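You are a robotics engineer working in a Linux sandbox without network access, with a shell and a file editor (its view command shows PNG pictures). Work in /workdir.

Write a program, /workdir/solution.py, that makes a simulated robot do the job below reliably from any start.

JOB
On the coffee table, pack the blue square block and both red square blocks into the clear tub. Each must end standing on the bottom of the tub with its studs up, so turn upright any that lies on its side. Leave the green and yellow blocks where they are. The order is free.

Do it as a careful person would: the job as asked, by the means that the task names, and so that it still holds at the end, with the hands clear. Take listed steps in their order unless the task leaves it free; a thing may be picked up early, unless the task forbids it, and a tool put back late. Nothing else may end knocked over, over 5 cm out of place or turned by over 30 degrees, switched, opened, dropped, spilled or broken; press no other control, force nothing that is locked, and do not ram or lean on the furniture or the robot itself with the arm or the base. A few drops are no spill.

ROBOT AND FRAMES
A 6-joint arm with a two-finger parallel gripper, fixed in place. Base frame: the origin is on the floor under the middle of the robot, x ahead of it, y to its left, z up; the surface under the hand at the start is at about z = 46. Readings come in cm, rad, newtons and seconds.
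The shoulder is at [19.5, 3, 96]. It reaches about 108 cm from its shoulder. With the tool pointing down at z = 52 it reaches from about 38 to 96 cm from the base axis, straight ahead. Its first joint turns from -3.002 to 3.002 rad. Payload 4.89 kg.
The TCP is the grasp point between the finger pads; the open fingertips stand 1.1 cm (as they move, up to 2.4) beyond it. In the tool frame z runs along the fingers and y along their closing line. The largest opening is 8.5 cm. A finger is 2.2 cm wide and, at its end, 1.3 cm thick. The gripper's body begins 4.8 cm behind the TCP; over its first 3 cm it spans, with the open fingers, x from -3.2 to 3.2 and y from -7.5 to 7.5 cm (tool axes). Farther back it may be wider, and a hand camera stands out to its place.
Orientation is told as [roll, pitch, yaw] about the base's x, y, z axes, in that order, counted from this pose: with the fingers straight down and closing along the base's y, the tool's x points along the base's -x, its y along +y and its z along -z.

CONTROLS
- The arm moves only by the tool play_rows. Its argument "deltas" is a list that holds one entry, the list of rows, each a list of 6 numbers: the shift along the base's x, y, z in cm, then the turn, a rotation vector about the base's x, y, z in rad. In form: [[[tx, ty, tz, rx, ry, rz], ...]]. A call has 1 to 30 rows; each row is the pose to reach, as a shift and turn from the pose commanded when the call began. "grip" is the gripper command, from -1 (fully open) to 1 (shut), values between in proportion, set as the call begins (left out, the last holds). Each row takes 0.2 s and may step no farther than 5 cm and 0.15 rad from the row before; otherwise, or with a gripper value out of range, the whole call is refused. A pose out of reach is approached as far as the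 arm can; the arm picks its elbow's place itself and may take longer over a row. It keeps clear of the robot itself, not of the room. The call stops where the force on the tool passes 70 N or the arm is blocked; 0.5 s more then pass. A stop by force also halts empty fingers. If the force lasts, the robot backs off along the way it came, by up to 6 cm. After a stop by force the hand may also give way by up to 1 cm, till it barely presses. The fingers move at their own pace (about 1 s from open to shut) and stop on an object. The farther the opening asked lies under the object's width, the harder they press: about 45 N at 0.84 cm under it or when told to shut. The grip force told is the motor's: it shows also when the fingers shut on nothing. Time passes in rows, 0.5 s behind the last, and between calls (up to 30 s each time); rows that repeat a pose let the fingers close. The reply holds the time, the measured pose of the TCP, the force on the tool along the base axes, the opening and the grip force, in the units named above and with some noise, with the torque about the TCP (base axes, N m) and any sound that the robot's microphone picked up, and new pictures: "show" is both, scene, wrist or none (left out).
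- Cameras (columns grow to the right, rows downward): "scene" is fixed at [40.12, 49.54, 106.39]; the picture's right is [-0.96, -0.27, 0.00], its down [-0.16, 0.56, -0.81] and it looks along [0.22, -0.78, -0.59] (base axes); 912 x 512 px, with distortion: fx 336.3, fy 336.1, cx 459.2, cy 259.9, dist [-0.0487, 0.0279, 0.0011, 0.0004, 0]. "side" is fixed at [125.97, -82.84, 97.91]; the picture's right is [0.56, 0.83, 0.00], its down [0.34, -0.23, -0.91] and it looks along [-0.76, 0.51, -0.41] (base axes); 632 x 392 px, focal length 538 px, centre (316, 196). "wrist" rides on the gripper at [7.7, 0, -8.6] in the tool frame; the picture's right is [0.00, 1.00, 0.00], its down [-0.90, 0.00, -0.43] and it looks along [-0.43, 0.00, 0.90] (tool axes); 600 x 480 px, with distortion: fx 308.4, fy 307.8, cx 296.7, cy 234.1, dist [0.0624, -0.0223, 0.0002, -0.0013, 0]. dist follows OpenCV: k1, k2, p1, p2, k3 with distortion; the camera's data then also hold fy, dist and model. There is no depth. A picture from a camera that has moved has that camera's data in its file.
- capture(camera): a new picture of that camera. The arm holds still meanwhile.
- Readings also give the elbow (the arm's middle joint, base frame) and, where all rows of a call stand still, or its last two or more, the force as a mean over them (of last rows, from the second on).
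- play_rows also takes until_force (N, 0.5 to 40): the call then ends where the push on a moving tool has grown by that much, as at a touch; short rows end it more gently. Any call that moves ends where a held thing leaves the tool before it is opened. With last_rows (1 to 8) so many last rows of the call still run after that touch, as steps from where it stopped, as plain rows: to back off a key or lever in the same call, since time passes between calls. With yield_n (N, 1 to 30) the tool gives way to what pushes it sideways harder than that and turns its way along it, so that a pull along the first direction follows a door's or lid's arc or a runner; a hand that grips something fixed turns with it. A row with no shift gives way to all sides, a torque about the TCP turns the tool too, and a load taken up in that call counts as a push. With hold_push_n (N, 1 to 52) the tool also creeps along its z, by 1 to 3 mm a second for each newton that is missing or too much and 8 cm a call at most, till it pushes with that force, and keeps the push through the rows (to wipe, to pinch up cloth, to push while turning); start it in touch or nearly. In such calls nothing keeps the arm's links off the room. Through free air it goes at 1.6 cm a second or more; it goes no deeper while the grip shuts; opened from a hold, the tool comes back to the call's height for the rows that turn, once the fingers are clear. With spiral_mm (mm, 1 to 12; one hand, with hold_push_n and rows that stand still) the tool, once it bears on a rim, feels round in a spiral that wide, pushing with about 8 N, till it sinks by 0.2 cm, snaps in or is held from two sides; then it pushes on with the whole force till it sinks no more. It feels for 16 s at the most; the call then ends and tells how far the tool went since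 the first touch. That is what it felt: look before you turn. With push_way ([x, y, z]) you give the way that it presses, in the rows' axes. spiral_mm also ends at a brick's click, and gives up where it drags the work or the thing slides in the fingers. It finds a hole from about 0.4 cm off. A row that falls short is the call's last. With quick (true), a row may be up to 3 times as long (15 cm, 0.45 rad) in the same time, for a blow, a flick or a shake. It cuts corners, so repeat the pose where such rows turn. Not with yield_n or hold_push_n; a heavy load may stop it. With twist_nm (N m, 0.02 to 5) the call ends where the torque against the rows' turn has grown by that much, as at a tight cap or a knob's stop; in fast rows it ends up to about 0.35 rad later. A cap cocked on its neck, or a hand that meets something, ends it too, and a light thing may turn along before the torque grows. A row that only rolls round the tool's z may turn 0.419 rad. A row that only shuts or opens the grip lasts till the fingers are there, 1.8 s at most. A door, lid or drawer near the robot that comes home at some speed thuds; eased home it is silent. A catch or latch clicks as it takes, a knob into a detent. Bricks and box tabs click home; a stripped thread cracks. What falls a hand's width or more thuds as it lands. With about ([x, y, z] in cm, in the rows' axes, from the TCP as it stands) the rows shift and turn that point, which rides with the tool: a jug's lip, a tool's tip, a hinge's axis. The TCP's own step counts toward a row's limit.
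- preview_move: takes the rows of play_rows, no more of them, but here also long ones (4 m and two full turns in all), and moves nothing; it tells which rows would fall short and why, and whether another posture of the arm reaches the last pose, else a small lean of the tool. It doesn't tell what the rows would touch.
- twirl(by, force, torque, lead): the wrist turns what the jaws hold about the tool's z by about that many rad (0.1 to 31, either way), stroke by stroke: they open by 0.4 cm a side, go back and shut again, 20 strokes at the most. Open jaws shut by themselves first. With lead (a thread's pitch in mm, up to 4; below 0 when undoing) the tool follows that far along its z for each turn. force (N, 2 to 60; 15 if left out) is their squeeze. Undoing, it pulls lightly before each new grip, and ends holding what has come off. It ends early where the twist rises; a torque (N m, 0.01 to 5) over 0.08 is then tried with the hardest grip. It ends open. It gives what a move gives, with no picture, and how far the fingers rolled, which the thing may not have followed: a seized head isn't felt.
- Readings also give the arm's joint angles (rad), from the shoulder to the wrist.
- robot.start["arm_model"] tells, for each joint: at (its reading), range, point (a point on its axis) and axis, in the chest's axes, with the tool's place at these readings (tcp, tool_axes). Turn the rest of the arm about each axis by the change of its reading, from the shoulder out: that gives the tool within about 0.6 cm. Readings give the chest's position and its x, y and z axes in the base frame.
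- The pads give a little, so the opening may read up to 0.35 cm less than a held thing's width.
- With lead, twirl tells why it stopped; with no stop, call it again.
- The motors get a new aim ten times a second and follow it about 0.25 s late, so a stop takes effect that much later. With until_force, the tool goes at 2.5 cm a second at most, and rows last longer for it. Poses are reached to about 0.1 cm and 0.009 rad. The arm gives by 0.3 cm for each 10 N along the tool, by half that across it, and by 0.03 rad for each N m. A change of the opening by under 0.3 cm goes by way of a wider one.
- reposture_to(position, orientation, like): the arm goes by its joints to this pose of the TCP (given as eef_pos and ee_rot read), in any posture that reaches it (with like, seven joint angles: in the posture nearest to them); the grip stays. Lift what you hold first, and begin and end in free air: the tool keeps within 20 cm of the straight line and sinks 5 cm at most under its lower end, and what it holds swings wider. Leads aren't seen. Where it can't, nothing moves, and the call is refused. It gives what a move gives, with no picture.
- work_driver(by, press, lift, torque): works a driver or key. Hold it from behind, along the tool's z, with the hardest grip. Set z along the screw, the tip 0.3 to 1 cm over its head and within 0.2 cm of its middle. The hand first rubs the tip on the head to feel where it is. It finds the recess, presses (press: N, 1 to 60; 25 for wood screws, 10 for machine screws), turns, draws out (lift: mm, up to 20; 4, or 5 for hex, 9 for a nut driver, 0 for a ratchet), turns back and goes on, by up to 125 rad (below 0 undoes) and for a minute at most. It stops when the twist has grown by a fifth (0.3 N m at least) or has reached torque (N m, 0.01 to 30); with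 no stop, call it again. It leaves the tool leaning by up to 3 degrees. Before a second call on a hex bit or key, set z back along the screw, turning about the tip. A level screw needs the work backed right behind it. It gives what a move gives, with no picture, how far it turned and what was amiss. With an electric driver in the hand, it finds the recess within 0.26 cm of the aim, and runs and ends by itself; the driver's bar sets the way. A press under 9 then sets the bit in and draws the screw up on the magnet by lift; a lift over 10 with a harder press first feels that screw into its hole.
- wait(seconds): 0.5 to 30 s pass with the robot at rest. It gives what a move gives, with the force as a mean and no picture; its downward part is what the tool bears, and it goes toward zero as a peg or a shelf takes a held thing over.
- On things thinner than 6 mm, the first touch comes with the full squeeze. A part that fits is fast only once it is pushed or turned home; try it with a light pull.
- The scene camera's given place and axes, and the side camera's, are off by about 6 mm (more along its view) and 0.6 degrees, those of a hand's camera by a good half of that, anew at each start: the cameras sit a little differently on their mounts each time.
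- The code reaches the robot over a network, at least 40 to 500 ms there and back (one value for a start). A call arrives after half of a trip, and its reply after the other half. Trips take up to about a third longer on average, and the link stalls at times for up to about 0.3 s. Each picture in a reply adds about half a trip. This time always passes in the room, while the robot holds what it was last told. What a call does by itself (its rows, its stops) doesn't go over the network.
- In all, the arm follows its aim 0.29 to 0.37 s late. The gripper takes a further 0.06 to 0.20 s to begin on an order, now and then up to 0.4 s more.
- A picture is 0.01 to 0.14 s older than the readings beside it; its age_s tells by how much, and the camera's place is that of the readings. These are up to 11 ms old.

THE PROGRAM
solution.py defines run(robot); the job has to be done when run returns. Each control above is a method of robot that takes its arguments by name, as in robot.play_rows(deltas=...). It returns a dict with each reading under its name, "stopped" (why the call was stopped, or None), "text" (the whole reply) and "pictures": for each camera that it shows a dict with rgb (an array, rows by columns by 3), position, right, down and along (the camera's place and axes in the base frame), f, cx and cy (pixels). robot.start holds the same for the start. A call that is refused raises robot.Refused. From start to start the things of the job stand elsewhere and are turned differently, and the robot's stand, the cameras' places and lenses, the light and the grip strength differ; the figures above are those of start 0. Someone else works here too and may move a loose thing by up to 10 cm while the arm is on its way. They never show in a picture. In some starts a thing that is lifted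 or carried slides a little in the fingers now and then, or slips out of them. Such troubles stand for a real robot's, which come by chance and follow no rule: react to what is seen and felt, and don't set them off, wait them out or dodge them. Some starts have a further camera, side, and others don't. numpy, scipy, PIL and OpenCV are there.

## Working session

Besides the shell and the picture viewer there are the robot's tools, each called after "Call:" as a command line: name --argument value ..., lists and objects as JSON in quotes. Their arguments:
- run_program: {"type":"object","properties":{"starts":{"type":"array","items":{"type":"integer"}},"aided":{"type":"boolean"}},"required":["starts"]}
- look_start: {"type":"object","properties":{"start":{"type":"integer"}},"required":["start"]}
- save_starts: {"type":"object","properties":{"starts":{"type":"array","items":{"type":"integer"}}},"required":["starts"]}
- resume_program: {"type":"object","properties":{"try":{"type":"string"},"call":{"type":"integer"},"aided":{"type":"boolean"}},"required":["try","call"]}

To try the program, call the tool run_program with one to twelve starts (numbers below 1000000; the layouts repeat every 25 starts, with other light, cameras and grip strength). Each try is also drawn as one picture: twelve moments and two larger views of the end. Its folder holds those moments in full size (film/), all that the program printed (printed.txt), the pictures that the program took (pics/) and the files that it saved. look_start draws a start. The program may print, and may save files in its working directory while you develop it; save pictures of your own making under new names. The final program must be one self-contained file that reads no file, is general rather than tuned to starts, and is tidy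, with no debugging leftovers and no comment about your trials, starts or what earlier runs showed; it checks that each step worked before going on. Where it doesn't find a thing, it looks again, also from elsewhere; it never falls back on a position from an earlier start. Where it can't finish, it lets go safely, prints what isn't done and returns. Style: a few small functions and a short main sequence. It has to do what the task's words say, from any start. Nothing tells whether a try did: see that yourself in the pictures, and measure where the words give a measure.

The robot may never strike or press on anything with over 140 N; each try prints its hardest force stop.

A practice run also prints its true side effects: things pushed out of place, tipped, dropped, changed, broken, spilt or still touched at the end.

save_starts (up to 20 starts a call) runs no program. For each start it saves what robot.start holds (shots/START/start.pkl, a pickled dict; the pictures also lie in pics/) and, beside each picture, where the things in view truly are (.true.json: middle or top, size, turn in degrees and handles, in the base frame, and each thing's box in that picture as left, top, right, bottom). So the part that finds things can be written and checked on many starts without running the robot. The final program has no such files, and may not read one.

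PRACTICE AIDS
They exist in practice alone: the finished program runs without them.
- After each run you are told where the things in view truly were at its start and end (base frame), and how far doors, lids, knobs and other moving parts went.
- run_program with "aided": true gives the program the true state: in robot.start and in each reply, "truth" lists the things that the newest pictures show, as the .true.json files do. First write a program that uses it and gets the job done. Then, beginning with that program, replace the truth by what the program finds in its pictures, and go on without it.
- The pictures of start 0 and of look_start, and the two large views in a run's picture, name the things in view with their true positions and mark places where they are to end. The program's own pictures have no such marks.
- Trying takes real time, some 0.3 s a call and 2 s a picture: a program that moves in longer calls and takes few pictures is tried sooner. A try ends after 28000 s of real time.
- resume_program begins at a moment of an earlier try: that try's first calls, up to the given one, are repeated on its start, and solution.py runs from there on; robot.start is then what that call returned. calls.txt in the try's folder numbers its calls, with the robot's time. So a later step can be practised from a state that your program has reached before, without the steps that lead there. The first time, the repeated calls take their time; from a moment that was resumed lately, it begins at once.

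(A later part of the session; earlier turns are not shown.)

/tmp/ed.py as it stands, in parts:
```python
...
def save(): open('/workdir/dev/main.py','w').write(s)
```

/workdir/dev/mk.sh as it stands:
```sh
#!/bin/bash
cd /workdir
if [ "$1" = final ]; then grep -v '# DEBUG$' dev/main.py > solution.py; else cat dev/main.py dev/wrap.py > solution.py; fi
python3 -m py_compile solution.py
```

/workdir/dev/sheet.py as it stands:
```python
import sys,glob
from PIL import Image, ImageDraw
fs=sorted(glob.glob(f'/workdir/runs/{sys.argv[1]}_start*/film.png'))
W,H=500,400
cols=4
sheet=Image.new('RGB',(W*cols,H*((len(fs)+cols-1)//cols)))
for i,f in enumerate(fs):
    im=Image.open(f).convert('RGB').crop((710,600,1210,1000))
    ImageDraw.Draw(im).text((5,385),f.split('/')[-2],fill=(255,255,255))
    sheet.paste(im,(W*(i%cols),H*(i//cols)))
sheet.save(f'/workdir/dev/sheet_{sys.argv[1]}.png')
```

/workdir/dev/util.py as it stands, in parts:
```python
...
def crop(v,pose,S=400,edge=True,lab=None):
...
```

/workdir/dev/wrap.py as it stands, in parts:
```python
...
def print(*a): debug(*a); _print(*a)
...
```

```bash
cd /workdir; cat runs/022_start1008/debug.txt; cat dev/sim.py | head -120
```

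```text
      preview: would fall short: row 3, 4, 5, 6, 7, 8 (row 3: the arm would meet the robot's body; short by 1.8 cm and 0.035 rad; no clear posture reaches the last p
      preview: would fall short: row 7, 8, 9, 10, 11, 12, 13 (row 7: the arm would meet the robot's body; short by 2.7 cm and 0.035 rad; no clear posture reaches the
   tub [56.89  8.31] 130.7 518 1127 False
   fit blue [ 86.34 -31.45  49.3 ] [-0.89 -0.46  0.  ] 0.927 [0.32 0.06] margin 0.4 free 3.6 [-0.66  0.02  0.02]
   fit red [ 67.21 -43.77  49.3 ] [-0.94  0.34  0.  ] 0.934 [0.41 0.02] margin 1.0 free 2.8 [-0.76  0.01  0.01]
   fit red [ 93.92 -11.27  48.9 ] [0. 0. 1.] 0.941 [ 0.13 -0.08] margin 4.8 free 1.9 [-0.64 -0.02 -0.03]
   survey -53 7 of 9 misses 0
   fit red [ 93.92 -11.29  48.9 ] [0. 0. 1.] 0.949 [ 0.31 -0.23] margin 3.6 free 0.0 [-0.03  0.    0.  ]
   grip room 2.0 up [0. 0. 1.] lean 0 axial 0.0 cam 0.0 skew False
      [13] fit error [0.12 0.11 0.  ] -0.3 tilt 0
   last look 0.932
   width 6.52 [0.0, 0.6, 0.2] 29.4
   route 4 0.3 [57.  8. 46.]
      [20] true slide [ 0.13 -0.03 -0.13] tilt 0 expected 0
   still 0.956
   tub [56.66  8.7 ] 131.4 88 197 63
   goal [68.3 18.1 49.3] [0. 0. 1.] 4.8
      [22] true slide [0.23 0.01 0.87] tilt 1 expected 0
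   still 0.951
      [23] stopped: stopped in row 11: the force on the tool changed by as much  6.52 [68.16, 18.04, 49.86] [0.8, 0.4, -0.7]
   touch True 0.86 [0.8, 0.4, -0.7]
   placed 0.919
   fit blue [ 85.95 -31.63  49.3 ] [-0.88 -0.47  0.  ] 0.965 [-0.02  0.02] margin 4.3 free 0.1 [-0.05 -0.    0.  ]
   grip room 2.0 up [0. 0. 1.] lean 45 axial 0.0 cam 0.71 skew False
      [32] fit error [-0.05  0.07  0.  ] -0.1 tilt 90
   last look 0.909
   width 6.54 [-0.2, -0.4, -0.1] 29.1
   route 12 0.6 [57.  8. 46.]
      [38] true slide [-0.86 -0.02  0.54] tilt 107 expected 90
   still 0.825
   held [-0.94 -0.06  1.07  0.27] 0.984 6.54
   tub [56.88  8.71] 131.1 123 194 102
   goal [56.9  8.3 49.7] [-0.07 -1.    0.  ] 6.7
      [40] true slide [ 0.    0.09 -0.3 ] tilt 94 expected 90
   still 0.974
      [41] stopped: stopped in row 16: the force on the tool changed by as much  6.54 [56.99, 7.93, 51.36] [0.5, -0.2, 0.3]
   touch True -0.26 [0.5, -0.2, 0.3]
   placed 0.897
   tub [56.64  8.59] 130.9 592 1166 501
   fit blue [57.06  8.44 49.7 ] [-0.07 -1.    0.  ] 0.988 [-0.01 -0.05] margin 4.6 free 0.0 [0. 0. 0.]
   fit red [67.84 18.05 49.3 ] [0. 0. 1.] 0.974 [-0.01 -0.04] margin 4.2 free 0.1 [-0.    0.01  0.01]
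   grip room 4.28 up [0. 0. 1.] lean 45 axial 0.0 cam 0.71 skew False
      [50] fit error [ 0.06  0.04 -0.  ] -0.1 tilt 90
   last look 0.912
   width 6.57 [-0.2, 0.4, 0.1] 29.8
   route 4 0.6 [57.  8. 46.]
      [57] true slide [0.07 0.06 0.01] tilt 90 expected 90
   still 0.912
   tub [56.71  8.8 ] 130.9 116 192 87
   goal [45.5 -1.5 49.3] [0. 0. 1.] 3.2
      [59] true slide [-0.02 -0.01  0.02] tilt 1 expected 0
   still 0.888
   held [-0.04 -0.12  0.58 -0.01] 0.97 6.57
      [60] stopped: stopped in row 15: the force on the tool changed by as much  6.57 [45.68, -1.22, 50.09] [-0.4, 0.1, 0.5]
   touch True 0.05 [-0.4, 0.1, 0.5]
   placed 0.924
   fit red [ 66.99 -43.82  49.3 ] [-0.94  0.35  0.  ] 0.957 [-0.01  0.05] margin 4.3 free 0.0 [-0.03  0.    0.  ]
   grip room 2.16 up [0. 0. 1.] lean 45 axial 0.0 cam 0.71 skew False
      [69] fit error [-0.01  0.08  0.  ] 0.7 tilt 90
   last look 0.906
   width 6.56 [0.3, -1.1, 0.9] 28.6
   route 4 0.3 [57.  8. 46.]
      [77] true slide [-0.13  0.03  0.03] tilt 90 expected 90
   still 0.913
   tub [56.81  8.6 ] 130.7 122 195 109
   goal [51.  15.1 49.3] [0. 0. 1.] 3.2
      [80] true slide [-0.21  0.05  0.06] tilt 0 expected 0
   still 0.898
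   held [-0.33 -0.03  0.63 -0.01] 0.988 6.56
      [81] stopped: stopped in row 15: the force on the tool changed by as much  6.56 [51.16, 14.85, 50.03] [0.3, 0.4, 1.0]
   touch True -0.01 [0.3, 0.4, 1.0]
   placed 0.884
   tub [56.65  8.6 ] 130.9 795 1556 693
   fit blue [45.69 -1.22 49.3 ] [0. 0. 1.] 0.991 [-0.04 -0.03] margin 2.9 free 0.0 [ 0.   -0.01 -0.02]
   fit red [50.96 15.17 49.3 ] [0. 0. 1.] 0.982 [-0.05 -0.  ] margin 4.3 free 0.0 [0. 0. 0.]
   fit red [67.87 18.05 49.3 ] [0. 0. 1.] 0.978 [-0.04 -0.04] margin 4.4 free 0.0 [-0.02  0.01  0.  ]
All three blocks stand in the tub, studs up.
from util import *
import json
main.debug=lambda *a: None
class Fake:
    def __init__(s,st): s.start=st
    def preview_move(s,deltas): return {}
def world(n):
    st=pickle.load(open(f'/workdir/shots/{n}/start.pkl','rb')); T=[]
    for cam in ('wrist','scene','side'):
        for t in json.load(open(f'/workdir/shots/{n}/pics/000_{cam}.true.json'))['things']:
            if t not in T: T.append(t)
    arm=Arm(Fake(st)); sc=Scene(np.zeros(3))
    t=[t for t in T if t['name']=='tub'][0]; sc.tub=make_pose(turn(Z,np.radians(t['yaw'])),(*t['top'][:2],0))
    lying=[t for t in T if t['name']=='square block' and t['tilt']>45]
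    # table frame from the lying blue block
    ref={-152:0,118:-90}; 
    b=[t for t in lying if round(t['yaw']) in ref][0]
    F=make_pose(turn(Z,np.radians(ref[round(b['yaw'])])),(*b['centre'][:2],0))@make_pose(np.eye(3),(-74.1,13,0))
    cl=[]
    for c,sz,yaw in [((63.8,-12,48.9),(6.6,6.6,5.8),-149),((58.7,-26.9,47.6),(3.3,5.8,3.3),-160),((64.5,-26.9,48.9),(6.6,3.3,5.8),-154),((72.2,-29.6,52.9),(3.3,3.3,5.8),177),((70.6,-29.5,48.9),(6.6,3.3,5.8),177),((89.7,-56.1,48.9),(6.6,6.6,5.8),-141)]:
        cl.append(to_world(F@make_pose(turn(Z,np.radians(yaw)),c),grid(*(np.arange(-h/2-.2,h/2+.3,.7) for h in sz)).reshape(-1,3)))
    return arm,sc,F,np.vstack(cl)
def set_pose(arm,pose):
    arm.reading=dict(arm.reading,eef_pos=pose[:3,3],ee_rot=Rotation.from_matrix(pose[:3,:3]@FINGERS_DOWN).as_euler('xyz'))
def step(arm,sc,b,cl):
    p=b.pose[:3,3]; set_pose(arm,make_pose(turn(Z,arm.bearing(p))@FINGERS_DOWN,(*(arm.base[:2]+.6*(p-arm.base)[:2]/np.linalg.norm((p-arm.base)[:2])*100),75)))
    grip=choose_grip(arm,sc,b,cl[np.abs(cl[:,:2]-p[:2]).max(1)<24]); room=clearance(arm,b.pose@grip,np.vstack([sc.obstacles(but=b),cl]))
    sc.forget(b); set_pose(arm,above(arm,b.pose@grip,sc.middle)); obs=sc.obstacles()
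    for up in faces(grip):
        for q in placings(arm,sc,grip,up,obs,arm.pose):
            if arm.can_follow(at_height(q@grip,TRAVEL),q@grip):
                nb=b._replace(pose=q); sc.blocks.append(nb); return nb,room
    raise Setback('no place')
def solve(arm,sc,b,cl,limit=5):
    sc.blocks.append(b); h=[]
    for k in range(limit):
        if sc.packed(b): return True,h
        try: b,room=step(arm,sc,b,cl)
        except Setback as e: return False,h+[str(e)[:8]]
        h.append((turns_left(upper_axis(b.pose)),round(float(room),1)))
    return bool(sc.packed(b)),h
def scenario(seed):
    rng=np.random.default_rng(seed); n=[0,1,4,5,8,9,13][seed%7]
    arm,sc,F,cl=world(n)
    first=[F@resting(Z,58,3,rng.uniform(0,6),TABLE),F@make_pose(turn(Z,np.radians(-152))@turn(X,-np.pi/2),(74.1,-13,49.3))]
    for pose in first[:rng.choice([0,1,2,2])]: ok,h=solve(arm,sc,Block(RED,pose,1,0),cl)
    while True:
        up=[X,X,X,-Z,-Z,Z][rng.integers(6)]; yaw=rng.uniform(0,6.3)
        if rng.random()<.5: where='tub'; pose=sc.tub@resting(up,rng.uniform(-15,15),rng.uniform(-21,21),yaw,TUB_FLOOR)
        else: where='table'; pose=F@resting(up,rng.uniform(52,95),rng.uniform(-45,-3),yaw,TABLE)
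        if where=='table' and (sc.in_tub(pose[:3,3]) or (to_local(F,pose[:3,3])[:2]-(74.1,-13))@np.array([np.cos(.73),np.sin(.73)])>7): continue
        if where=='tub' and up[2]==1: continue
        if box_distance(to_local(pose,np.vstack([sc.obstacles(),cl])),-HALF,HALF)>0.2: break
    return n,where,arm,sc,F,cl,Block(BLUE,pose,1,0)
def case(seed):
    n,where,arm,sc,F,cl,b=scenario(seed); k=len(sc.blocks); t0=time.time()
    ok,h=solve(arm,sc,b,cl)
    return seed,n,where,k,turns_left(upper_axis(b.pose)),to_local(sc.tub if where=='tub' else F,b.pose[:3,3])[:2].round().tolist(),ok,h,round(time.time()-t0)
if __name__=='__main__':
    from multiprocessing import Pool
    R=Pool(2).map(case,range(int(sys.argv[1]),int(sys.argv[2])),1); pickle.dump(R,open('sim.pkl','wb'))
    for w in ('table','tub'):
        for t in (0,1,2):
            r=[x for x in R if x[2]==w and x[4]==t]
            if r: print(w,t,sum(x[6] for x in r),'/',len(r),'steps',np.mean([len(x[7]) for x in r if x[6]]).round(1),'tight',sum(x[6] and x[7][0][1]<0.2 for x in r),'time',max(x[8] for x in r))
    for x in [x for x in R if not x[6]][:25]: print(*x)
```

```bash
cd /workdir; cat > solution.py <<'E'
def run(robot):
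    print(robot.start.get("text"))
    for k in range(3):
        r = robot.capture(camera="scene")
        print(r.get("t"), r.get("eef_pos"), [(t["name"], t.get("centre")) for t in r.get("truth", []) if "square" in t["name"]])
    robot.capture(camera="wrist")
E
```

```text
(no output)
```

Call:
resume_program --try "021_start1008" --call 56 --aided true

```text
start 1008: the program ran to its end; ended at 129 s after 4 calls; force stops 0; side effects: none; picture: runs/023_start1008/film.png
truly, at the start (base frame, cm): square block middle [86.0, -31.7, 49.3], turned 118.0 degrees; tub top [56.6, 8.5, 46.4], turned -49.0 degrees; square block middle [67.0, -43.9, 49.3], turned 69.0 degrees; square block middle [93.8, -11.4, 48.9], turned 154.0 degrees; square block middle [42.8, -47.2, 48.9], turned 129.0 degrees; white magazine cover middle [8.0, -39.8, 46.4], turned to -0.0 degrees (shut 0.0, open 178.0); magazine middle [8.0, -39.8, 46.2], turned 102.0 degrees; grey notebook cover middle [39.1, -65.3, 46.9], turned to -0.0 degrees (shut 0.0, open 178.0); eraser middle [32.6, -66.8, 47.7], turned 97.0 degrees; notebook middle [39.1, -65.3, 46.4], turned 104.0 degrees; one-stud block middle [69.3, -29.8, 52.9], turned 87.0 degrees; two-stud block middle [69.4, -28.2, 48.9], turned 87.0 degrees
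truly, at the end (base frame, cm): square block middle [86.0, -31.7, 49.3], turned 118.0 degrees; tub top [56.6, 8.5, 46.4], turned -49.0 degrees; square block middle [67.0, -43.9, 49.3], turned 69.0 degrees; square block middle [83.9, -9.2, 48.9], turned 158.0 degrees; one-stud block middle [72.1, -16.3, 47.6], turned 110.0 degrees; two-stud block middle [72.0, -22.1, 48.9], turned 116.0 degrees; table tub middle [56.6, 8.5, 53.1], turned -49.0 degrees; square block middle [87.0, -21.4, 48.9], turned 121.0 degrees; one-stud block middle [69.3, -29.8, 52.9], turned 87.0 degrees; two-stud block middle [69.4, -28.2, 48.9], turned 87.0 degrees
truly, parts that move: white magazine cover turns from 0 (shut) to 178 (open) degrees: -0 at the start, -0 to -0 on the way, -0 at the end; grey notebook cover turns from 0 (shut) to 178 (open) degrees: -0 at the start, -0 to -0 on the way, -0 at the end
t: 128.1
eef_pos: [74.72, -2.91, 69.95]
ee_rot: [0.0, -0.002, 1.281]
ft_force: [-0.5, 1.5, 0.7]
ft_torque: [-0.05, 0.02, 0.0]
width: 0.01
grip_force: 16.6
joint angles: [-0.241, 0.853, 0.0, 1.581, 2.435, 1.569, -1.522]
elbow: [36.92, -6.7, 123.88]
joints allow a turn about the tool's z of: [4.538, -1.396]
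chest position: [-0.05, 0.05, 96.0]
chest axes: [[1.0, 0.0005, 0.0004], [-0.0005, 1.0, -0.0003], [-0.0004, 0.0003, 1.0]]
heard: thud
stopped in row 13: the held thing left the tool; the commanded pose is now the measured one
None None [('square block', [86.0, -31.7, 49.3]), ('square block', [67.0, -43.9, 49.3]), ('square block', [83.9, -9.2, 48.9]), ('square block', [87.0, -21.4, 48.9])]
None None [('square block', [86.0, -31.7, 49.3]), ('square block', [67.0, -43.9, 49.3]), ('square block', [83.9, -9.2, 48.9]), ('square block', [87.0, -21.4, 48.9])]
None None [('square block', [86.0, -31.7, 49.3]), ('square block', [67.0, -43.9, 49.3]), ('square block', [83.9, -9.2, 48.9]), ('square block', [87.0, -21.4, 48.9])]
```

```bash
cd /workdir/runs/021_start1008; python3 - <<'E'
from PIL import Image, ImageDraw
import glob
fs=['film/04_114s.png','film/05_146s.png','film/06_185s.png','film/07_235s.png']
ims=[Image.open(f).convert('RGB') for f in fs]; print(ims[0].size)
W,H=ims[0].size
s=Image.new('RGB',(1400,1000))
for i,im in enumerate(ims):
    s.paste(im.crop((int(W*.12),int(H*.4),int(W*.65),int(H*.95))).resize((700,500)),(700*(i%2),500*(i//2)))
s.save('/workdir/dev/t1.png')
fs=[f'pics/{n:03d}_wrist.png' for n in (81,83,86,88,90,93,95,97,100)]
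s=Image.new('RGB',(1800,1440))
for i,f in enumerate(fs):
    im=Image.open(f).convert('RGB'); ImageDraw.Draw(im).text((5,5),f); s.paste(im,(600*(i%3),480*(i//3)))
s.save('/workdir/dev/t2.png')
E
```

```text
(640, 400)
```

View /workdir/dev/t1.png

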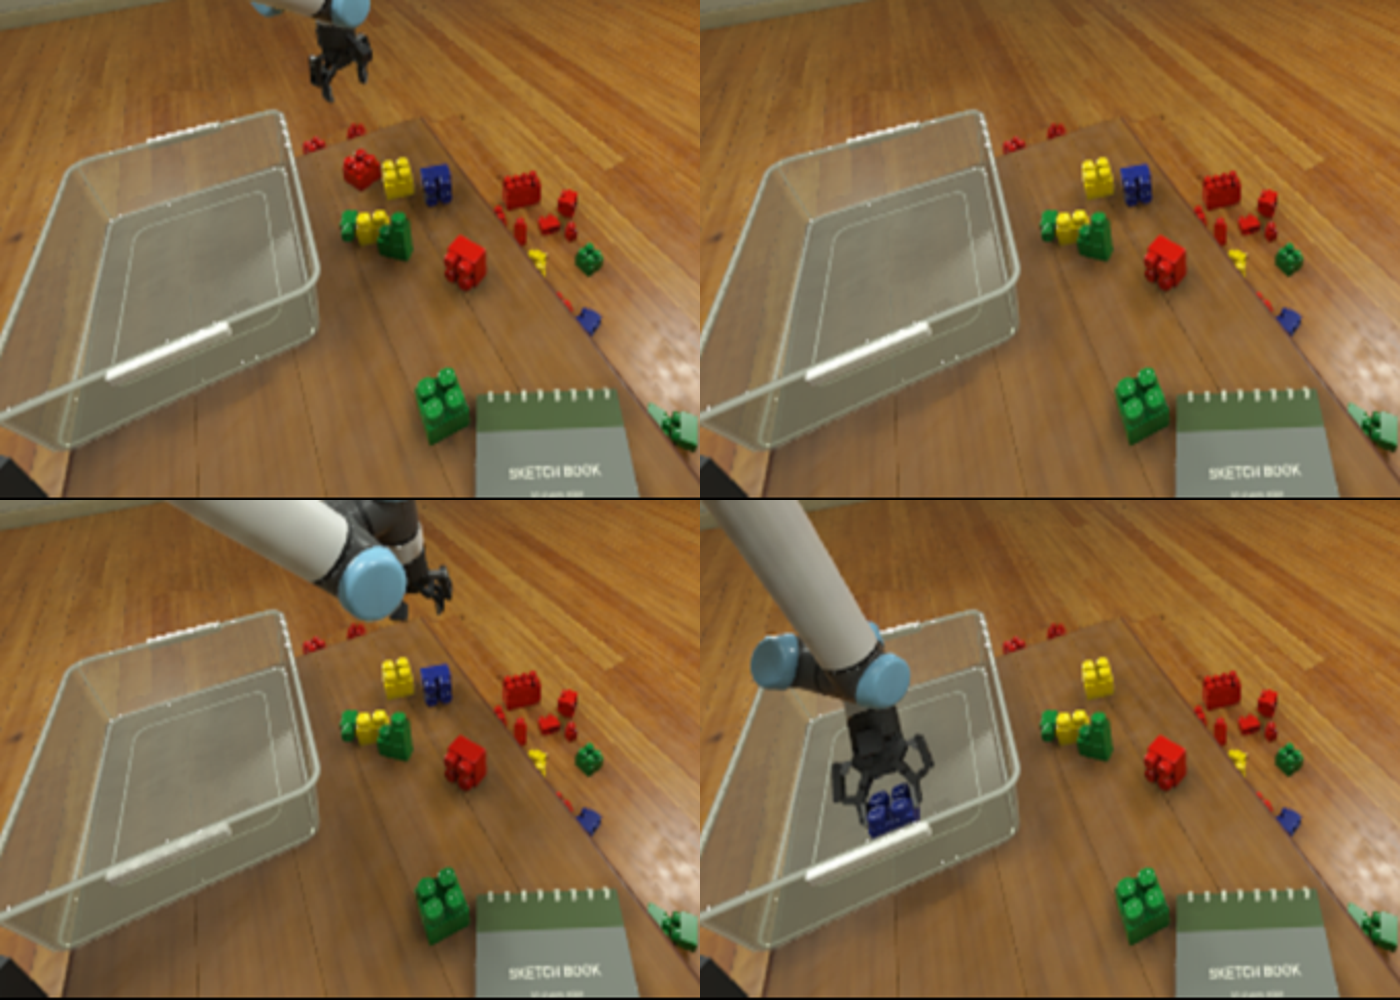

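View /workdir/dev/t2.png

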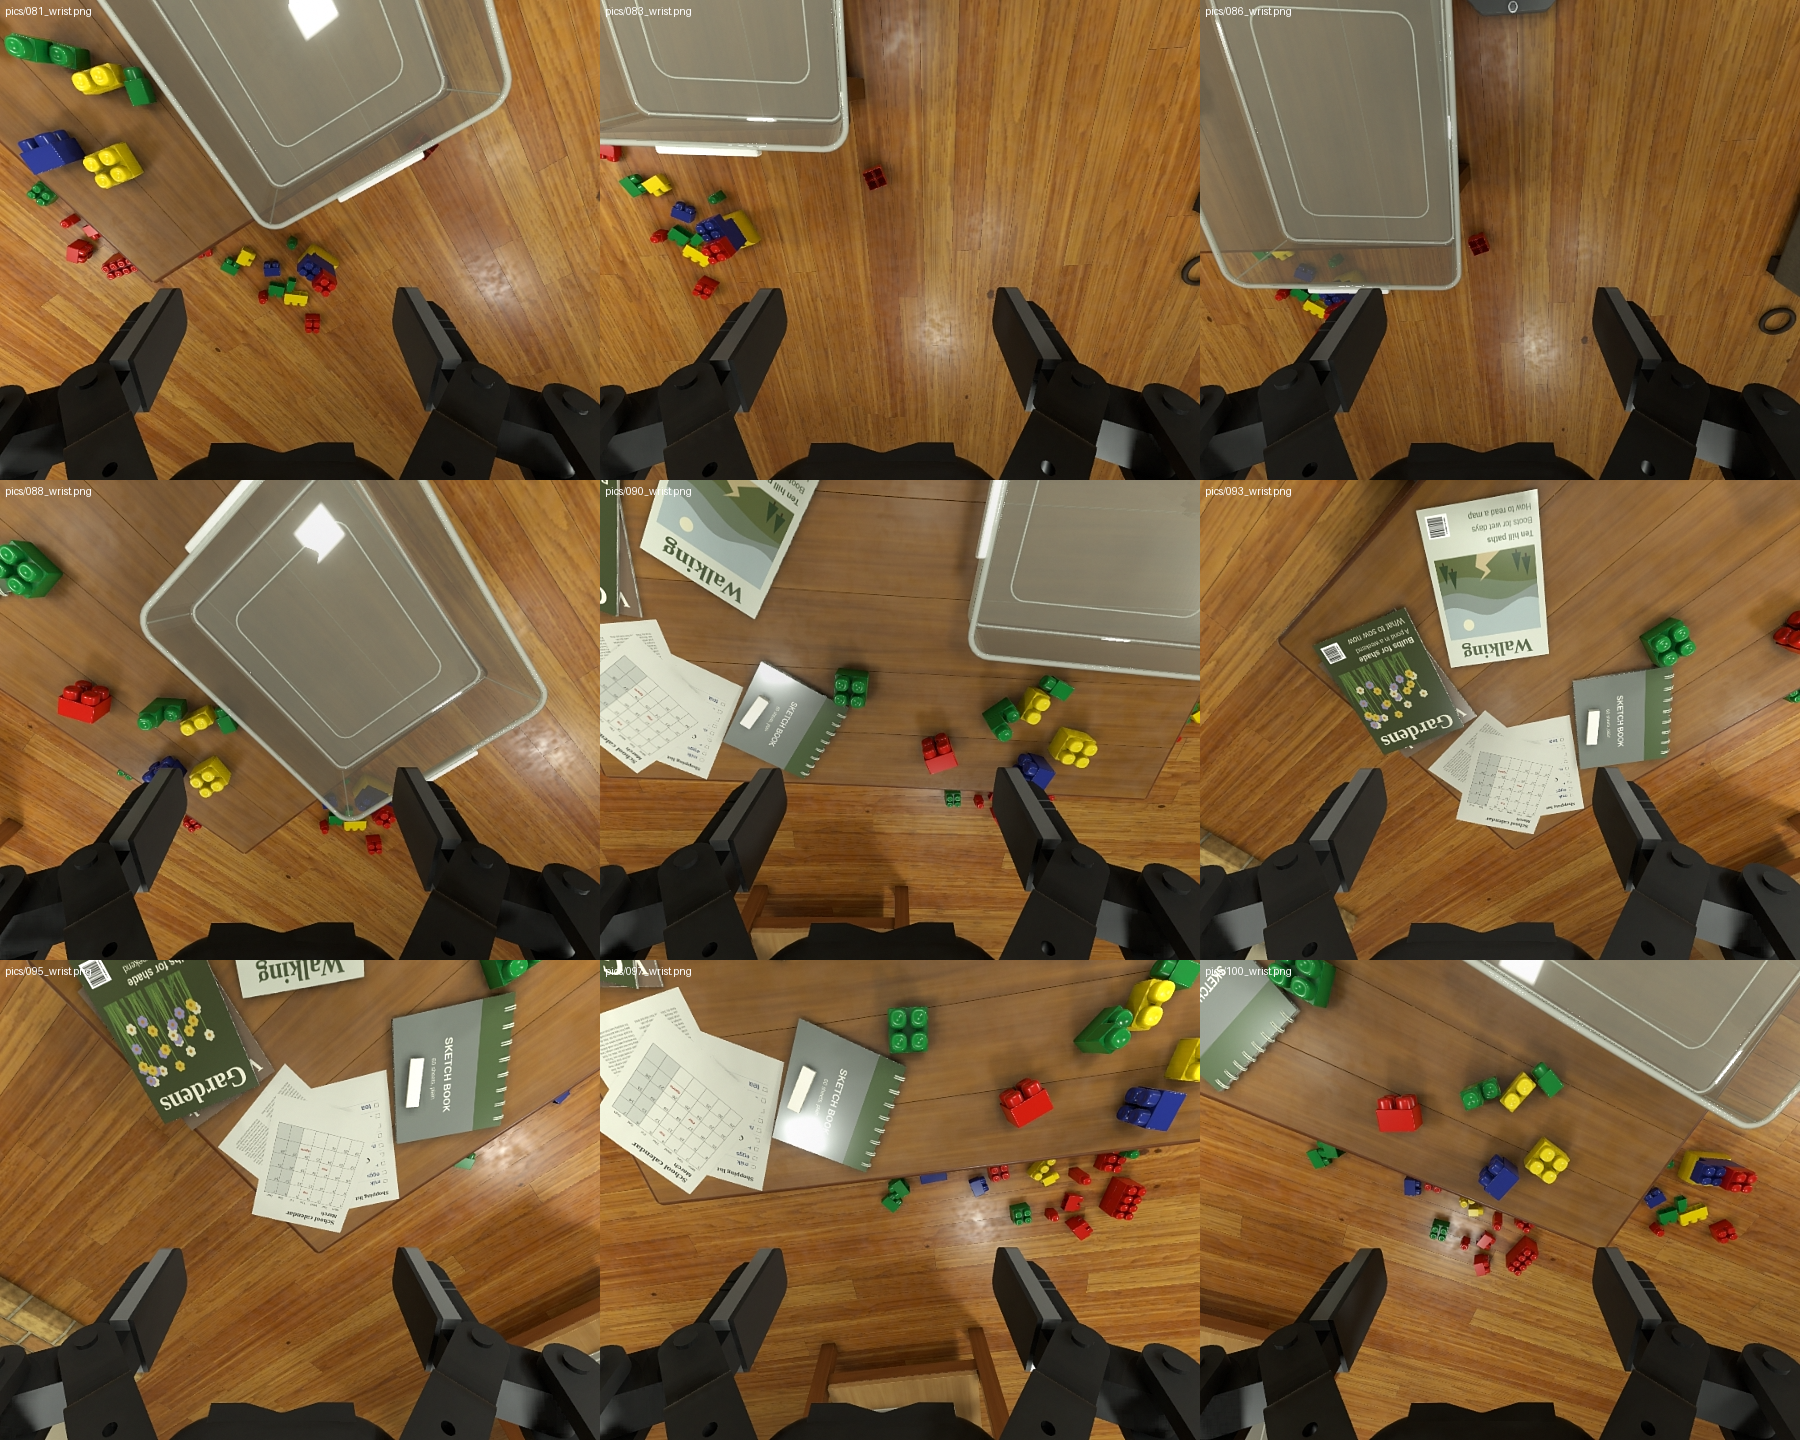

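```bash
cd /workdir; dev/mk.sh final; cmp solution.py dev/final_v1.py && echo same; grep -c "left the" runs/*/printed.txt | grep -v ':0'; ls -d runs/0* | wc -l
```

```text
same
runs/004_start8/printed.txt:2
runs/005_start3/printed.txt:1
runs/009_start112/printed.txt:1
runs/009_start28/printed.txt:1
runs/009_start51/printed.txt:1
runs/009_start54/printed.txt:2
runs/010_start29/printed.txt:1
runs/011_start8/printed.txt:1
runs/017_start221/printed.txt:2
runs/021_start1008/printed.txt:1
runs/023_start1008/printed.txt:1
103
```

Call:
run_program --starts '[1011,1012,1013,1014,1015,1016,1017,1018,1019,1020,1022,1023]'

```text
start 1011: the program ran to its end; ended at 290 s after 107 calls; force stops 0; side effects: none; picture: runs/024_start1011/film.png
truly, at the start (base frame, cm): square block middle [74.1, -13.0, 49.3], turned -152.0 degrees; tub top [42.6, -47.7, 46.4], turned -138.0 degrees; square block middle [86.4, -32.0, 49.3], turned 159.0 degrees; square block middle [87.4, -18.2, 48.9], turned 141.0 degrees; square block middle [63.8, -12.0, 48.9], turned -149.0 degrees
truly, at the end (base frame, cm): square block middle [25.8, -43.1, 49.3], turned 110.0 degrees; tub top [42.6, -47.7, 46.4], turned -138.0 degrees; square block middle [39.2, -30.6, 49.3], turned 20.0 degrees; square block middle [52.7, -58.8, 49.3], turned 133.0 degrees; table tub middle [42.6, -47.7, 53.1], turned -138.0 degrees
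truly, parts that move: white magazine cover turns from 0 (shut) to 178 (open) degrees: -0 at the start, -0 to -0 on the way, -0 at the end; grey notebook cover turns from 0 (shut) to 178 (open) degrees: -0 at the start, -0 to -0 on the way, -0 at the end
All three blocks stand in the tub, studs up.

start 1012: the program ran to its end; ended at 305 s after 107 calls; force stops 0; side effects: none; picture: runs/024_start1012/film.png
truly, at the start (base frame, cm): square block middle [74.1, -13.0, 49.3], turned -152.0 degrees; tub top [42.6, -47.7, 46.4], turned -138.0 degrees; square block middle [86.4, -32.0, 49.3], turned 159.0 degrees; square block middle [58.0, 2.1, 48.9], turned 140.0 degrees; square block middle [63.8, -12.0, 48.9], turned -149.0 degrees
truly, at the end (base frame, cm): square block middle [25.1, -42.6, 49.3], turned 110.0 degrees; tub top [42.6, -47.7, 46.4], turned -138.0 degrees; square block middle [38.5, -30.4, 49.3], turned 20.0 degrees; square block middle [52.2, -58.6, 49.3], turned 133.0 degrees; table tub middle [42.6, -47.7, 53.1], turned -138.0 degrees
truly, parts that move: white magazine cover turns from 0 (shut) to 178 (open) degrees: -0 at the start, -0 to -0 on the way, -0 at the end; grey notebook cover turns from 0 (shut) to 178 (open) degrees: -0 at the start, -0 to -0 on the way, -0 at the end
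All three blocks stand in the tub, studs up.

start 1013: the program ran to its end; ended at 412 s after 162 calls; force stops 0; side effects: none; picture: runs/024_start1013/film.png
truly, at the start (base frame, cm): square block middle [81.2, -6.0, 49.3], turned -152.0 degrees; tub top [49.6, -40.6, 46.4], turned -138.0 degrees; square block middle [93.4, -24.9, 49.3], turned 159.0 degrees; square block middle [63.6, 4.5, 48.9], turned 46.0 degrees; one-stud block middle [65.8, -19.8, 47.6], turned -160.0 degrees; table tub middle [49.6, -40.6, 53.1], turned -138.0 degrees; two-stud block middle [71.6, -19.9, 48.9], turned -154.0 degrees; square block middle [70.9, -4.9, 48.9], turned -149.0 degrees; one-stud block middle [79.3, -22.6, 52.9], turned 177.0 degrees; two-stud block middle [77.7, -22.5, 48.9], turned 177.0 degrees; near table drawer middle [52.9, -41.6, 34.7], slid to 0.0 (shut 0.0, open 32.0)
truly, at the end (base frame, cm): square block middle [37.6, -41.3, 49.3], turned 132.0 degrees; tub top [49.6, -40.6, 46.4], turned -138.0 degrees; square block middle [46.3, -23.0, 49.3], turned 20.0 degrees; square block middle [59.8, -51.3, 49.3], turned 42.0 degrees; table tub middle [49.6, -40.6, 53.1], turned -138.0 degrees; one-stud block middle [79.3, -22.6, 52.9], turned 177.0 degrees; two-stud block middle [77.7, -22.5, 48.9], turned 177.0 degrees; two-stud block middle [71.6, -19.9, 48.9], turned -154.0 degrees; one-stud block middle [65.8, -19.8, 47.6], turned -160.0 degrees
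truly, parts that move: near table drawer slides from 0 (shut) to 320 (open) mm: 0 at the start, 0 to 0 on the way, 0 at the end; white magazine cover turns from 0 (shut) to 178 (open) degrees: -0 at the start, -0 to -0 on the way, -0 at the end; grey notebook cover turns from 0 (shut) to 178 (open) degrees: -0 at the start, -0 to -0 on the way, -0 at the end
Looking again: the block is no longer where it was
All three blocks stand in the tub, studs up.

start 1014: the program ran to its end; ended at 334 s after 131 calls; force stops 0; side effects: none; picture: runs/024_start1014/film.png
truly, at the start (base frame, cm): square block middle [77.7, -9.5, 49.3], turned -152.0 degrees; tub top [46.1, -44.1, 46.4], turned -138.0 degrees; square block middle [89.9, -28.4, 49.3], turned 159.0 degrees; square block middle [67.2, 7.4, 48.9], turned 82.0 degrees; table tub middle [46.1, -44.1, 53.1], turned -138.0 degrees
truly, at the end (base frame, cm): square block middle [29.0, -39.5, 49.3], turned 110.0 degrees; tub top [46.1, -44.1, 46.4], turned -138.0 degrees; square block middle [39.3, -50.4, 49.3], turned 110.0 degrees; square block middle [56.1, -55.5, 49.3], turned 42.0 degrees; table tub middle [46.1, -44.1, 53.1], turned -138.0 degrees
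truly, parts that move: white magazine cover turns from 0 (shut) to 178 (open) degrees: -0 at the start, -0 to -0 on the way, -0 at the end; grey notebook cover turns from 0 (shut) to 178 (open) degrees: -0 at the start, -0 to -0 on the way, -0 at the end
All three blocks stand in the tub, studs up.

start 1015: the program ran to its end; ended at 459 s after 153 calls; force stops 0; side effects: none; picture: runs/024_start1015/film.png
truly, at the start (base frame, cm): square block middle [77.7, -9.5, 49.3], turned -152.0 degrees; tub top [46.1, -44.1, 46.4], turned -138.0 degrees; square block middle [89.9, -28.4, 49.3], turned 159.0 degrees; square block middle [50.5, 1.3, 48.9], turned -72.0 degrees; square block middle [67.3, -8.4, 48.9], turned -149.0 degrees; two-stud block middle [68.0, -23.4, 48.9], turned -154.0 degrees; one-stud block middle [75.8, -26.1, 52.9], turned 177.0 degrees; one-stud block middle [62.3, -23.4, 47.6], turned -160.0 degrees; two-stud block middle [74.1, -26.0, 48.9], turned 177.0 degrees
truly, at the end (base frame, cm): square block middle [29.4, -39.2, 49.3], turned 110.0 degrees; tub top [46.1, -44.1, 46.4], turned -138.0 degrees; square block middle [39.7, -50.2, 49.3], turned 133.0 degrees; square block middle [56.7, -55.2, 49.3], turned -137.0 degrees; table tub middle [46.1, -44.1, 53.1], turned -138.0 degrees
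truly, parts that move: white magazine cover turns from 0 (shut) to 178 (open) degrees: -0 at the start, -0 to -0 on the way, -0 at the end; grey notebook cover turns from 0 (shut) to 178 (open) degrees: -0 at the start, -0 to -0 on the way, -0 at the end
Looking again: the block is no longer where it was
All three blocks stand in the tub, studs up.

start 1016: the program ran to its end; ended at 328 s after 128 calls; force stops 0; side effects: none; picture: runs/024_start1016/film.png
truly, at the start (base frame, cm): square block middle [74.1, -13.0, 49.3], turned -152.0 degrees; tub top [42.6, -47.7, 46.4], turned -138.0 degrees; square block middle [86.4, -32.0, 49.3], turned 159.0 degrees; square block middle [54.2, 8.2, 48.9], turned -167.0 degrees; table tub middle [42.6, -47.7, 53.1], turned -138.0 degrees; one-stud block middle [58.7, -26.9, 47.6], turned -160.0 degrees; two-stud block middle [64.5, -26.9, 48.9], turned -154.0 degrees
truly, at the end (base frame, cm): square block middle [26.2, -43.0, 49.3], turned 110.0 degrees; tub top [42.6, -47.7, 46.4], turned -138.0 degrees; square block middle [39.4, -30.7, 49.3], turned 20.0 degrees; square block middle [53.2, -58.9, 49.3], turned 132.0 degrees; table tub middle [42.6, -47.7, 53.1], turned -138.0 degrees
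truly, parts that move: white magazine cover turns from 0 (shut) to 178 (open) degrees: -0 at the start, -0 to -0 on the way, -0 at the end; grey notebook cover turns from 0 (shut) to 178 (open) degrees: -0 at the start, -0 to -0 on the way, -0 at the end
Looking again: the block is no longer where it was
All three blocks stand in the tub, studs up.

start 1017: the program ran to its end; ended at 377 s after 155 calls; force stops 0; side effects: none; picture: runs/024_start1017/film.png
truly, at the start (base frame, cm): square block middle [70.6, -9.5, 49.3], turned -152.0 degrees; tub top [39.0, -44.1, 46.4], turned -138.0 degrees; square block middle [82.8, -28.4, 49.3], turned 159.0 degrees; square block middle [57.4, 13.0, 48.9], turned 33.0 degrees
truly, at the end (base frame, cm): square block middle [41.9, -61.3, 49.3], turned 132.0 degrees; tub top [39.0, -44.1, 46.4], turned -138.0 degrees; square block middle [55.2, -49.2, 49.3], turned -115.0 degrees; square block middle [40.0, -32.5, 49.3], turned 42.0 degrees; table tub middle [39.0, -44.1, 53.1], turned -138.0 degrees; one-stud block middle [68.7, -26.1, 52.9], turned 177.0 degrees; two-stud block middle [67.1, -26.0, 48.9], turned 177.0 degrees; two-stud block middle [61.0, -23.4, 48.9], turned -154.0 degrees; one-stud block middle [55.2, -23.4, 47.6], turned -160.0 degrees
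truly, parts that move: grey notebook cover turns from 0 (shut) to 178 (open) degrees: -0 at the start, -0 to -0 on the way, -0 at the end
Looking again: the block is no longer where it was
All three blocks stand in the tub, studs up.

start 1018: the program ran to its end; ended at 392 s after 132 calls; force stops 0; side effects: none; picture: runs/024_start1018/film.png
truly, at the start (base frame, cm): square block middle [77.7, -9.5, 49.3], turned -152.0 degrees; tub top [44.3, -44.6, 46.4], turned 47.0 degrees; square block middle [89.9, -28.4, 49.3], turned 159.0 degrees; square block middle [68.2, 7.4, 48.9], turned -130.0 degrees; square block middle [67.3, -8.4, 48.9], turned -149.0 degrees; one-stud block middle [62.3, -23.4, 47.6], turned -160.0 degrees; two-stud block middle [68.0, -23.4, 48.9], turned -154.0 degrees; one-stud block middle [75.8, -26.1, 52.9], turned 177.0 degrees; two-stud block middle [74.1, -26.0, 48.9], turned 177.0 degrees; table tub middle [44.3, -44.6, 53.1], turned 47.0 degrees
truly, at the end (base frame, cm): square block middle [26.9, -41.1, 49.3], turned 114.0 degrees; tub top [44.3, -44.6, 46.4], turned 47.0 degrees; square block middle [38.0, -51.3, 49.3], turned 137.0 degrees; square block middle [55.2, -55.0, 49.3], turned -133.0 degrees; table tub middle [44.3, -44.6, 53.1], turned 47.0 degrees
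truly, parts that move: white magazine cover turns from 0 (shut) to 178 (open) degrees: -0 at the start, -0 to -0 on the way, -0 at the end; grey notebook cover turns from 0 (shut) to 178 (open) degrees: -0 at the start, -0 to -0 on the way, -0 at the end
All three blocks stand in the tub, studs up.

start 1019: the program ran to its end; ended at 423 s after 152 calls; force stops 0; side effects: none; picture: runs/024_start1019/film.png
truly, at the start (base frame, cm): square block middle [81.2, -6.0, 49.3], turned -152.0 degrees; tub top [49.6, -40.6, 46.4], turned -138.0 degrees; square block middle [93.4, -24.9, 49.3], turned 159.0 degrees; square block middle [60.3, 3.2, 48.9], turned 75.0 degrees; table tub middle [49.6, -40.6, 53.1], turned -138.0 degrees; one-stud block middle [65.8, -19.8, 47.6], turned -160.0 degrees
truly, at the end (base frame, cm): square block middle [38.0, -41.1, 49.3], turned 132.0 degrees; tub top [49.6, -40.6, 46.4], turned -138.0 degrees; square block middle [46.2, -23.3, 49.3], turned 21.0 degrees; square block middle [59.9, -51.7, 49.3], turned 42.0 degrees; table tub middle [49.6, -40.6, 53.1], turned -138.0 degrees; one-stud block middle [79.3, -22.6, 52.9], turned 177.0 degrees; two-stud block middle [77.7, -22.5, 48.9], turned 177.0 degrees; two-stud block middle [71.6, -19.9, 48.9], turned -154.0 degrees; one-stud block middle [65.8, -19.8, 47.6], turned -160.0 degrees
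truly, parts that move: white magazine cover turns from 0 (shut) to 178 (open) degrees: -0 at the start, -0 to -0 on the way, -0 at the end; grey notebook cover turns from 0 (shut) to 178 (open) degrees: -0 at the start, -0 to -0 on the way, -0 at the end
Looking again: the block is no longer where it was
All three blocks stand in the tub, studs up.

start 1020: the program ran to its end; ended at 420 s after 158 calls; force stops 0; side effects: none; picture: runs/024_start1020/film.png
truly, at the start (base frame, cm): square block middle [77.7, -9.5, 49.3], turned -152.0 degrees; tub top [46.1, -44.1, 46.4], turned -138.0 degrees; square block middle [89.9, -28.4, 49.3], turned 159.0 degrees; square block middle [58.3, 12.5, 48.9], turned 171.0 degrees; one-stud block middle [62.3, -23.4, 47.6], turned -160.0 degrees; table tub middle [46.1, -44.1, 53.1], turned -138.0 degrees; two-stud block middle [68.0, -23.4, 48.9], turned -154.0 degrees; square block middle [67.3, -8.4, 48.9], turned -149.0 degrees; one-stud block middle [75.8, -26.1, 52.9], turned 177.0 degrees; two-stud block middle [74.1, -26.0, 48.9], turned 177.0 degrees
truly, at the end (base frame, cm): square block middle [29.0, -38.7, 49.3], turned 65.0 degrees; tub top [46.1, -44.1, 46.4], turned -138.0 degrees; square block middle [39.1, -49.7, 49.3], turned 43.0 degrees; square block middle [55.9, -54.7, 49.3], turned 132.0 degrees; table tub middle [46.1, -44.1, 53.1], turned -138.0 degrees
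truly, parts that move: white magazine cover turns from 0 (shut) to 178 (open) degrees: -0 at the start, -0 to -0 on the way, -0 at the end; grey notebook cover turns from 0 (shut) to 178 (open) degrees: -0 at the start, -0 to -0 on the way, -0 at the end
All three blocks stand in the tub, studs up.

start 1022: the program ran to its end; ended at 272 s after 107 calls; force stops 0; side effects: none; picture: runs/024_start1022/film.png
truly, at the start (base frame, cm): square block middle [74.1, -13.0, 49.3], turned -152.0 degrees; tub top [42.6, -47.7, 46.4], turned -138.0 degrees; square block middle [86.4, -32.0, 49.3], turned 159.0 degrees; square block middle [56.4, 1.4, 48.9], turned 48.0 degrees; square block middle [63.8, -12.0, 48.9], turned -149.0 degrees; one-stud block middle [58.7, -26.9, 47.6], turned -160.0 degrees; two-stud block middle [64.5, -26.9, 48.9], turned -154.0 degrees; one-stud block middle [72.2, -29.6, 52.9], turned 177.0 degrees; two-stud block middle [70.6, -29.5, 48.9], turned 177.0 degrees
truly, at the end (base frame, cm): square block middle [25.9, -42.9, 49.3], turned 109.0 degrees; tub top [42.6, -47.7, 46.4], turned -138.0 degrees; square block middle [39.2, -30.7, 49.3], turned 20.0 degrees; square block middle [52.7, -58.9, 49.3], turned 42.0 degrees; table tub middle [42.6, -47.7, 53.1], turned -138.0 degrees
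truly, parts that move: white magazine cover turns from 0 (shut) to 178 (open) degrees: -0 at the start, -0 to -0 on the way, -0 at the end; grey notebook cover turns from 0 (shut) to 178 (open) degrees: -0 at the start, -0 to -0 on the way, -0 at the end
All three blocks stand in the tub, studs up.

start 1023: the program ran to its end; ended at 397 s after 153 calls; force stops 0; side effects: none; picture: runs/024_start1023/film.png
truly, at the start (base frame, cm): square block middle [77.7, -9.5, 49.3], turned -152.0 degrees; tub top [46.1, -44.1, 46.4], turned -138.0 degrees; square block middle [89.9, -28.4, 49.3], turned 159.0 degrees; square block middle [57.8, 11.0, 48.9], turned 19.0 degrees; table tub middle [46.1, -44.1, 53.1], turned -138.0 degrees; one-stud block middle [62.3, -23.4, 47.6], turned -160.0 degrees
truly, at the end (base frame, cm): square block middle [29.1, -39.2, 49.3], turned 110.0 degrees; tub top [46.1, -44.1, 46.4], turned -138.0 degrees; square block middle [39.3, -50.3, 49.3], turned 110.0 degrees; square block middle [56.1, -55.2, 49.3], turned -48.0 degrees; table tub middle [46.1, -44.1, 53.1], turned -138.0 degrees
truly, parts that move: white magazine cover turns from 0 (shut) to 178 (open) degrees: -0 at the start, -0 to -0 on the way, -0 at the end; grey notebook cover turns from 0 (shut) to 178 (open) degrees: -0 at the start, -0 to -0 on the way, -0 at the end
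Looking again: the block is no longer where it was
All three blocks stand in the tub, studs up.
```

```bash
cd /workdir; python3 dev/sheet.py 024; cmp solution.py dev/final_v1.py && echo same; grep -n "debug\|DEBUG\|truth\|open(\|import" solution.py; awk 'length>112' solution.py | wc -l
```

```text
same
8:from collections import namedtuple
9:from itertools import product
11:import cv2
12:import numpy as np
13:from scipy.optimize import minimize
14:from scipy.spatial.transform import Rotation
0
```

View /workdir/dev/sheet_024.png

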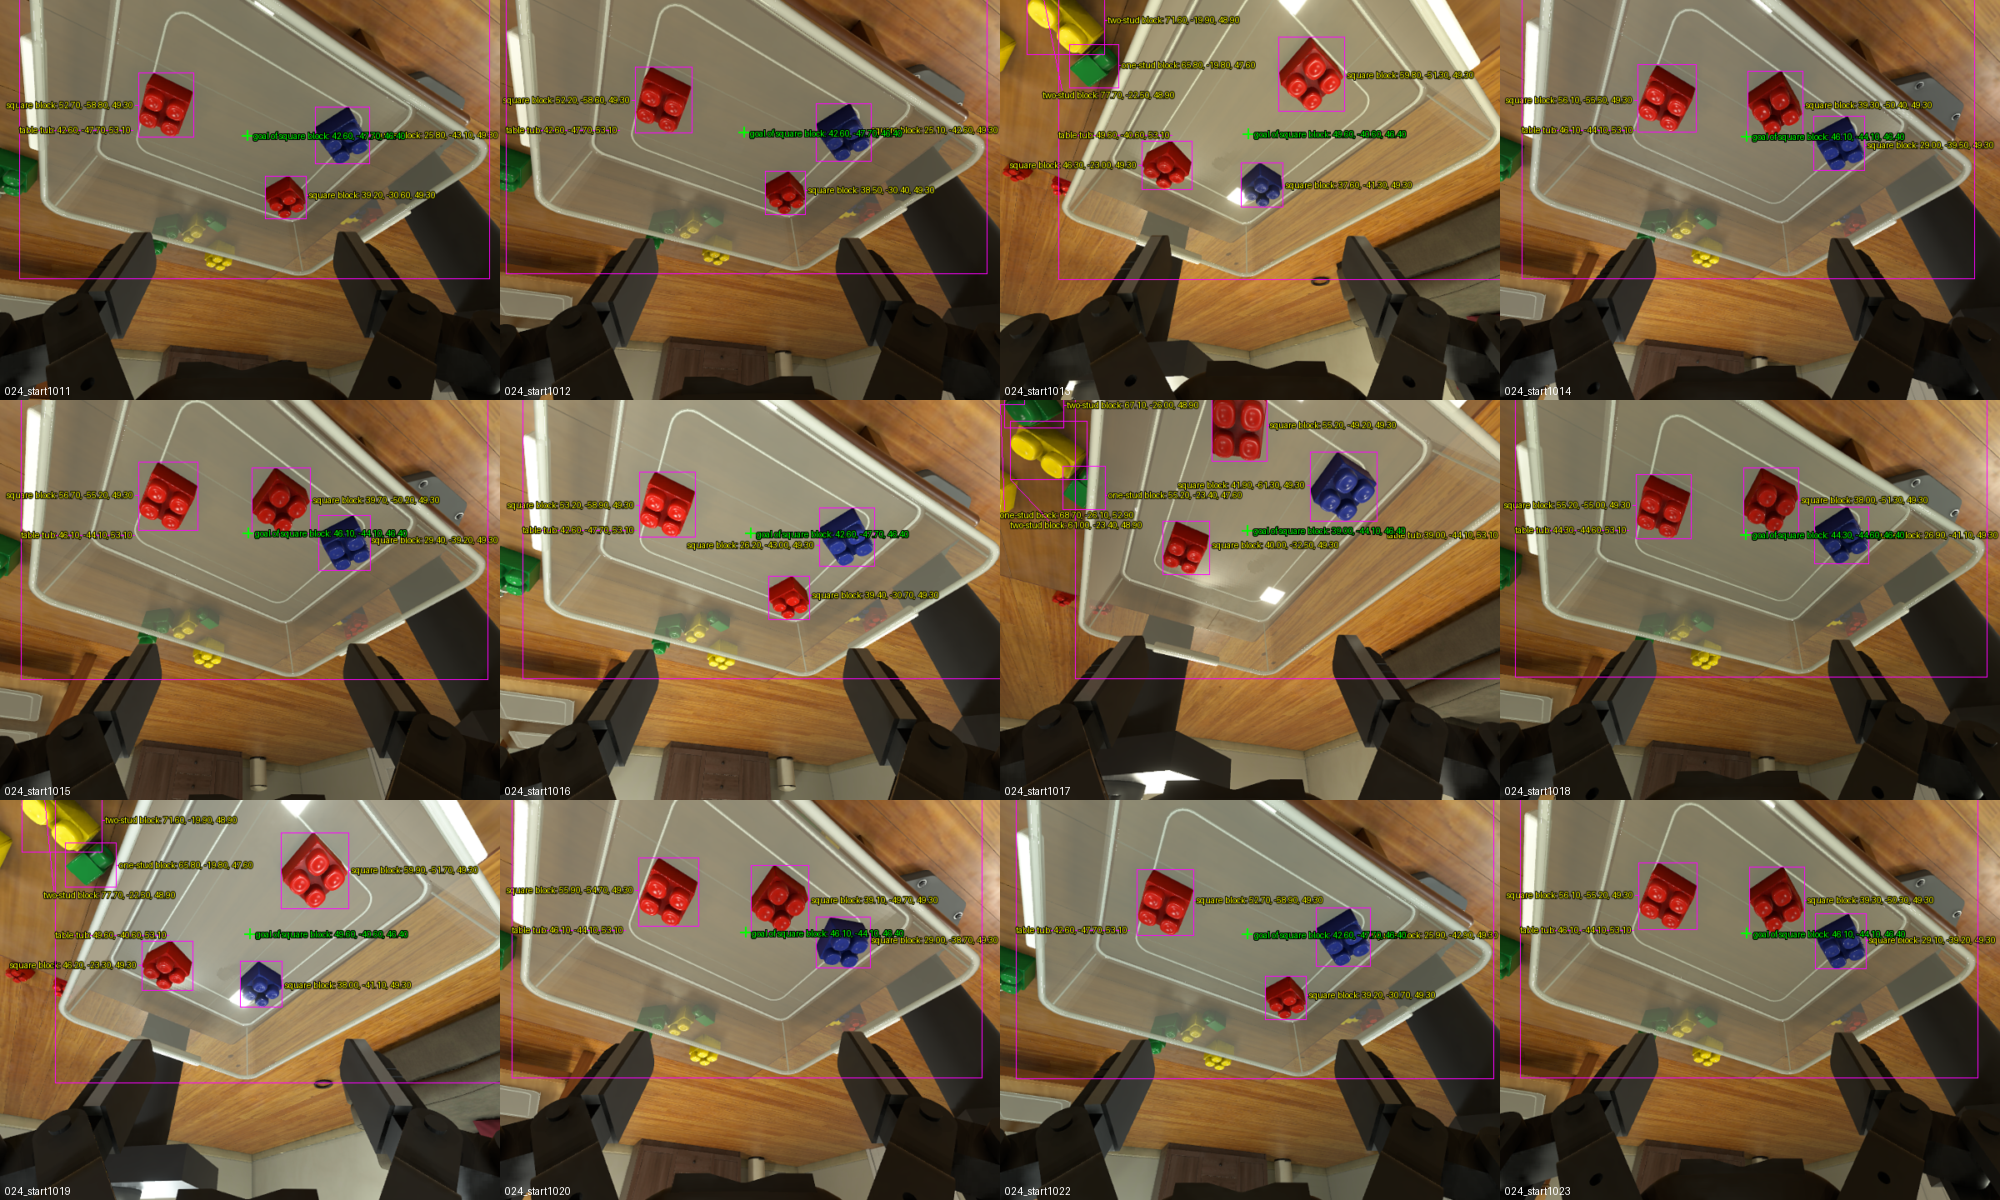

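```bash
cd /workdir; ls -d runs/012* runs/013*; python3 dev/sheet.py 01[23]; ls dev/sheet_*; cp "dev/sheet_01[23].png" dev/sheet_old.png; for d in runs/012* runs/013*; do echo $d: $(cat $d/printed.txt | cut -c1-70); done
```

```text
runs/012_start128
runs/013_start15
runs/013_start16
runs/013_start17
runs/013_start18
runs/013_start19
runs/013_start20
runs/013_start21
runs/013_start22
runs/013_start23
runs/013_start24
dev/sheet_01[23].png
dev/sheet_021.png
dev/sheet_024.png
runs/012_start128: All three blocks stand in the tub, studs up.
runs/013_start15: Looking again: the block is no longer where it was All three blocks stand in the tub, studs up.
runs/013_start16: All three blocks stand in the tub, studs up.
runs/013_start17: Looking again: the block is no longer where it was All three blocks stand in the tub, studs up.
runs/013_start18: Looking again: the block is no longer where it was All three blocks stand in the tub, studs up.
runs/013_start19: Looking again: the block is no longer where it was All three blocks stand in the tub, studs up.
runs/013_start20: All three blocks stand in the tub, studs up.
runs/013_start21: Not seen standing in the tub: a blue block, a red block, a red block
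runs/013_start22: Looking again: the block is no longer where it was All three blocks stand in the tub, studs up.
runs/013_start23: Looking again: the block is no longer where it was All three blocks stand in the tub, studs up.
runs/013_start24: All three blocks stand in the tub, studs up.
```

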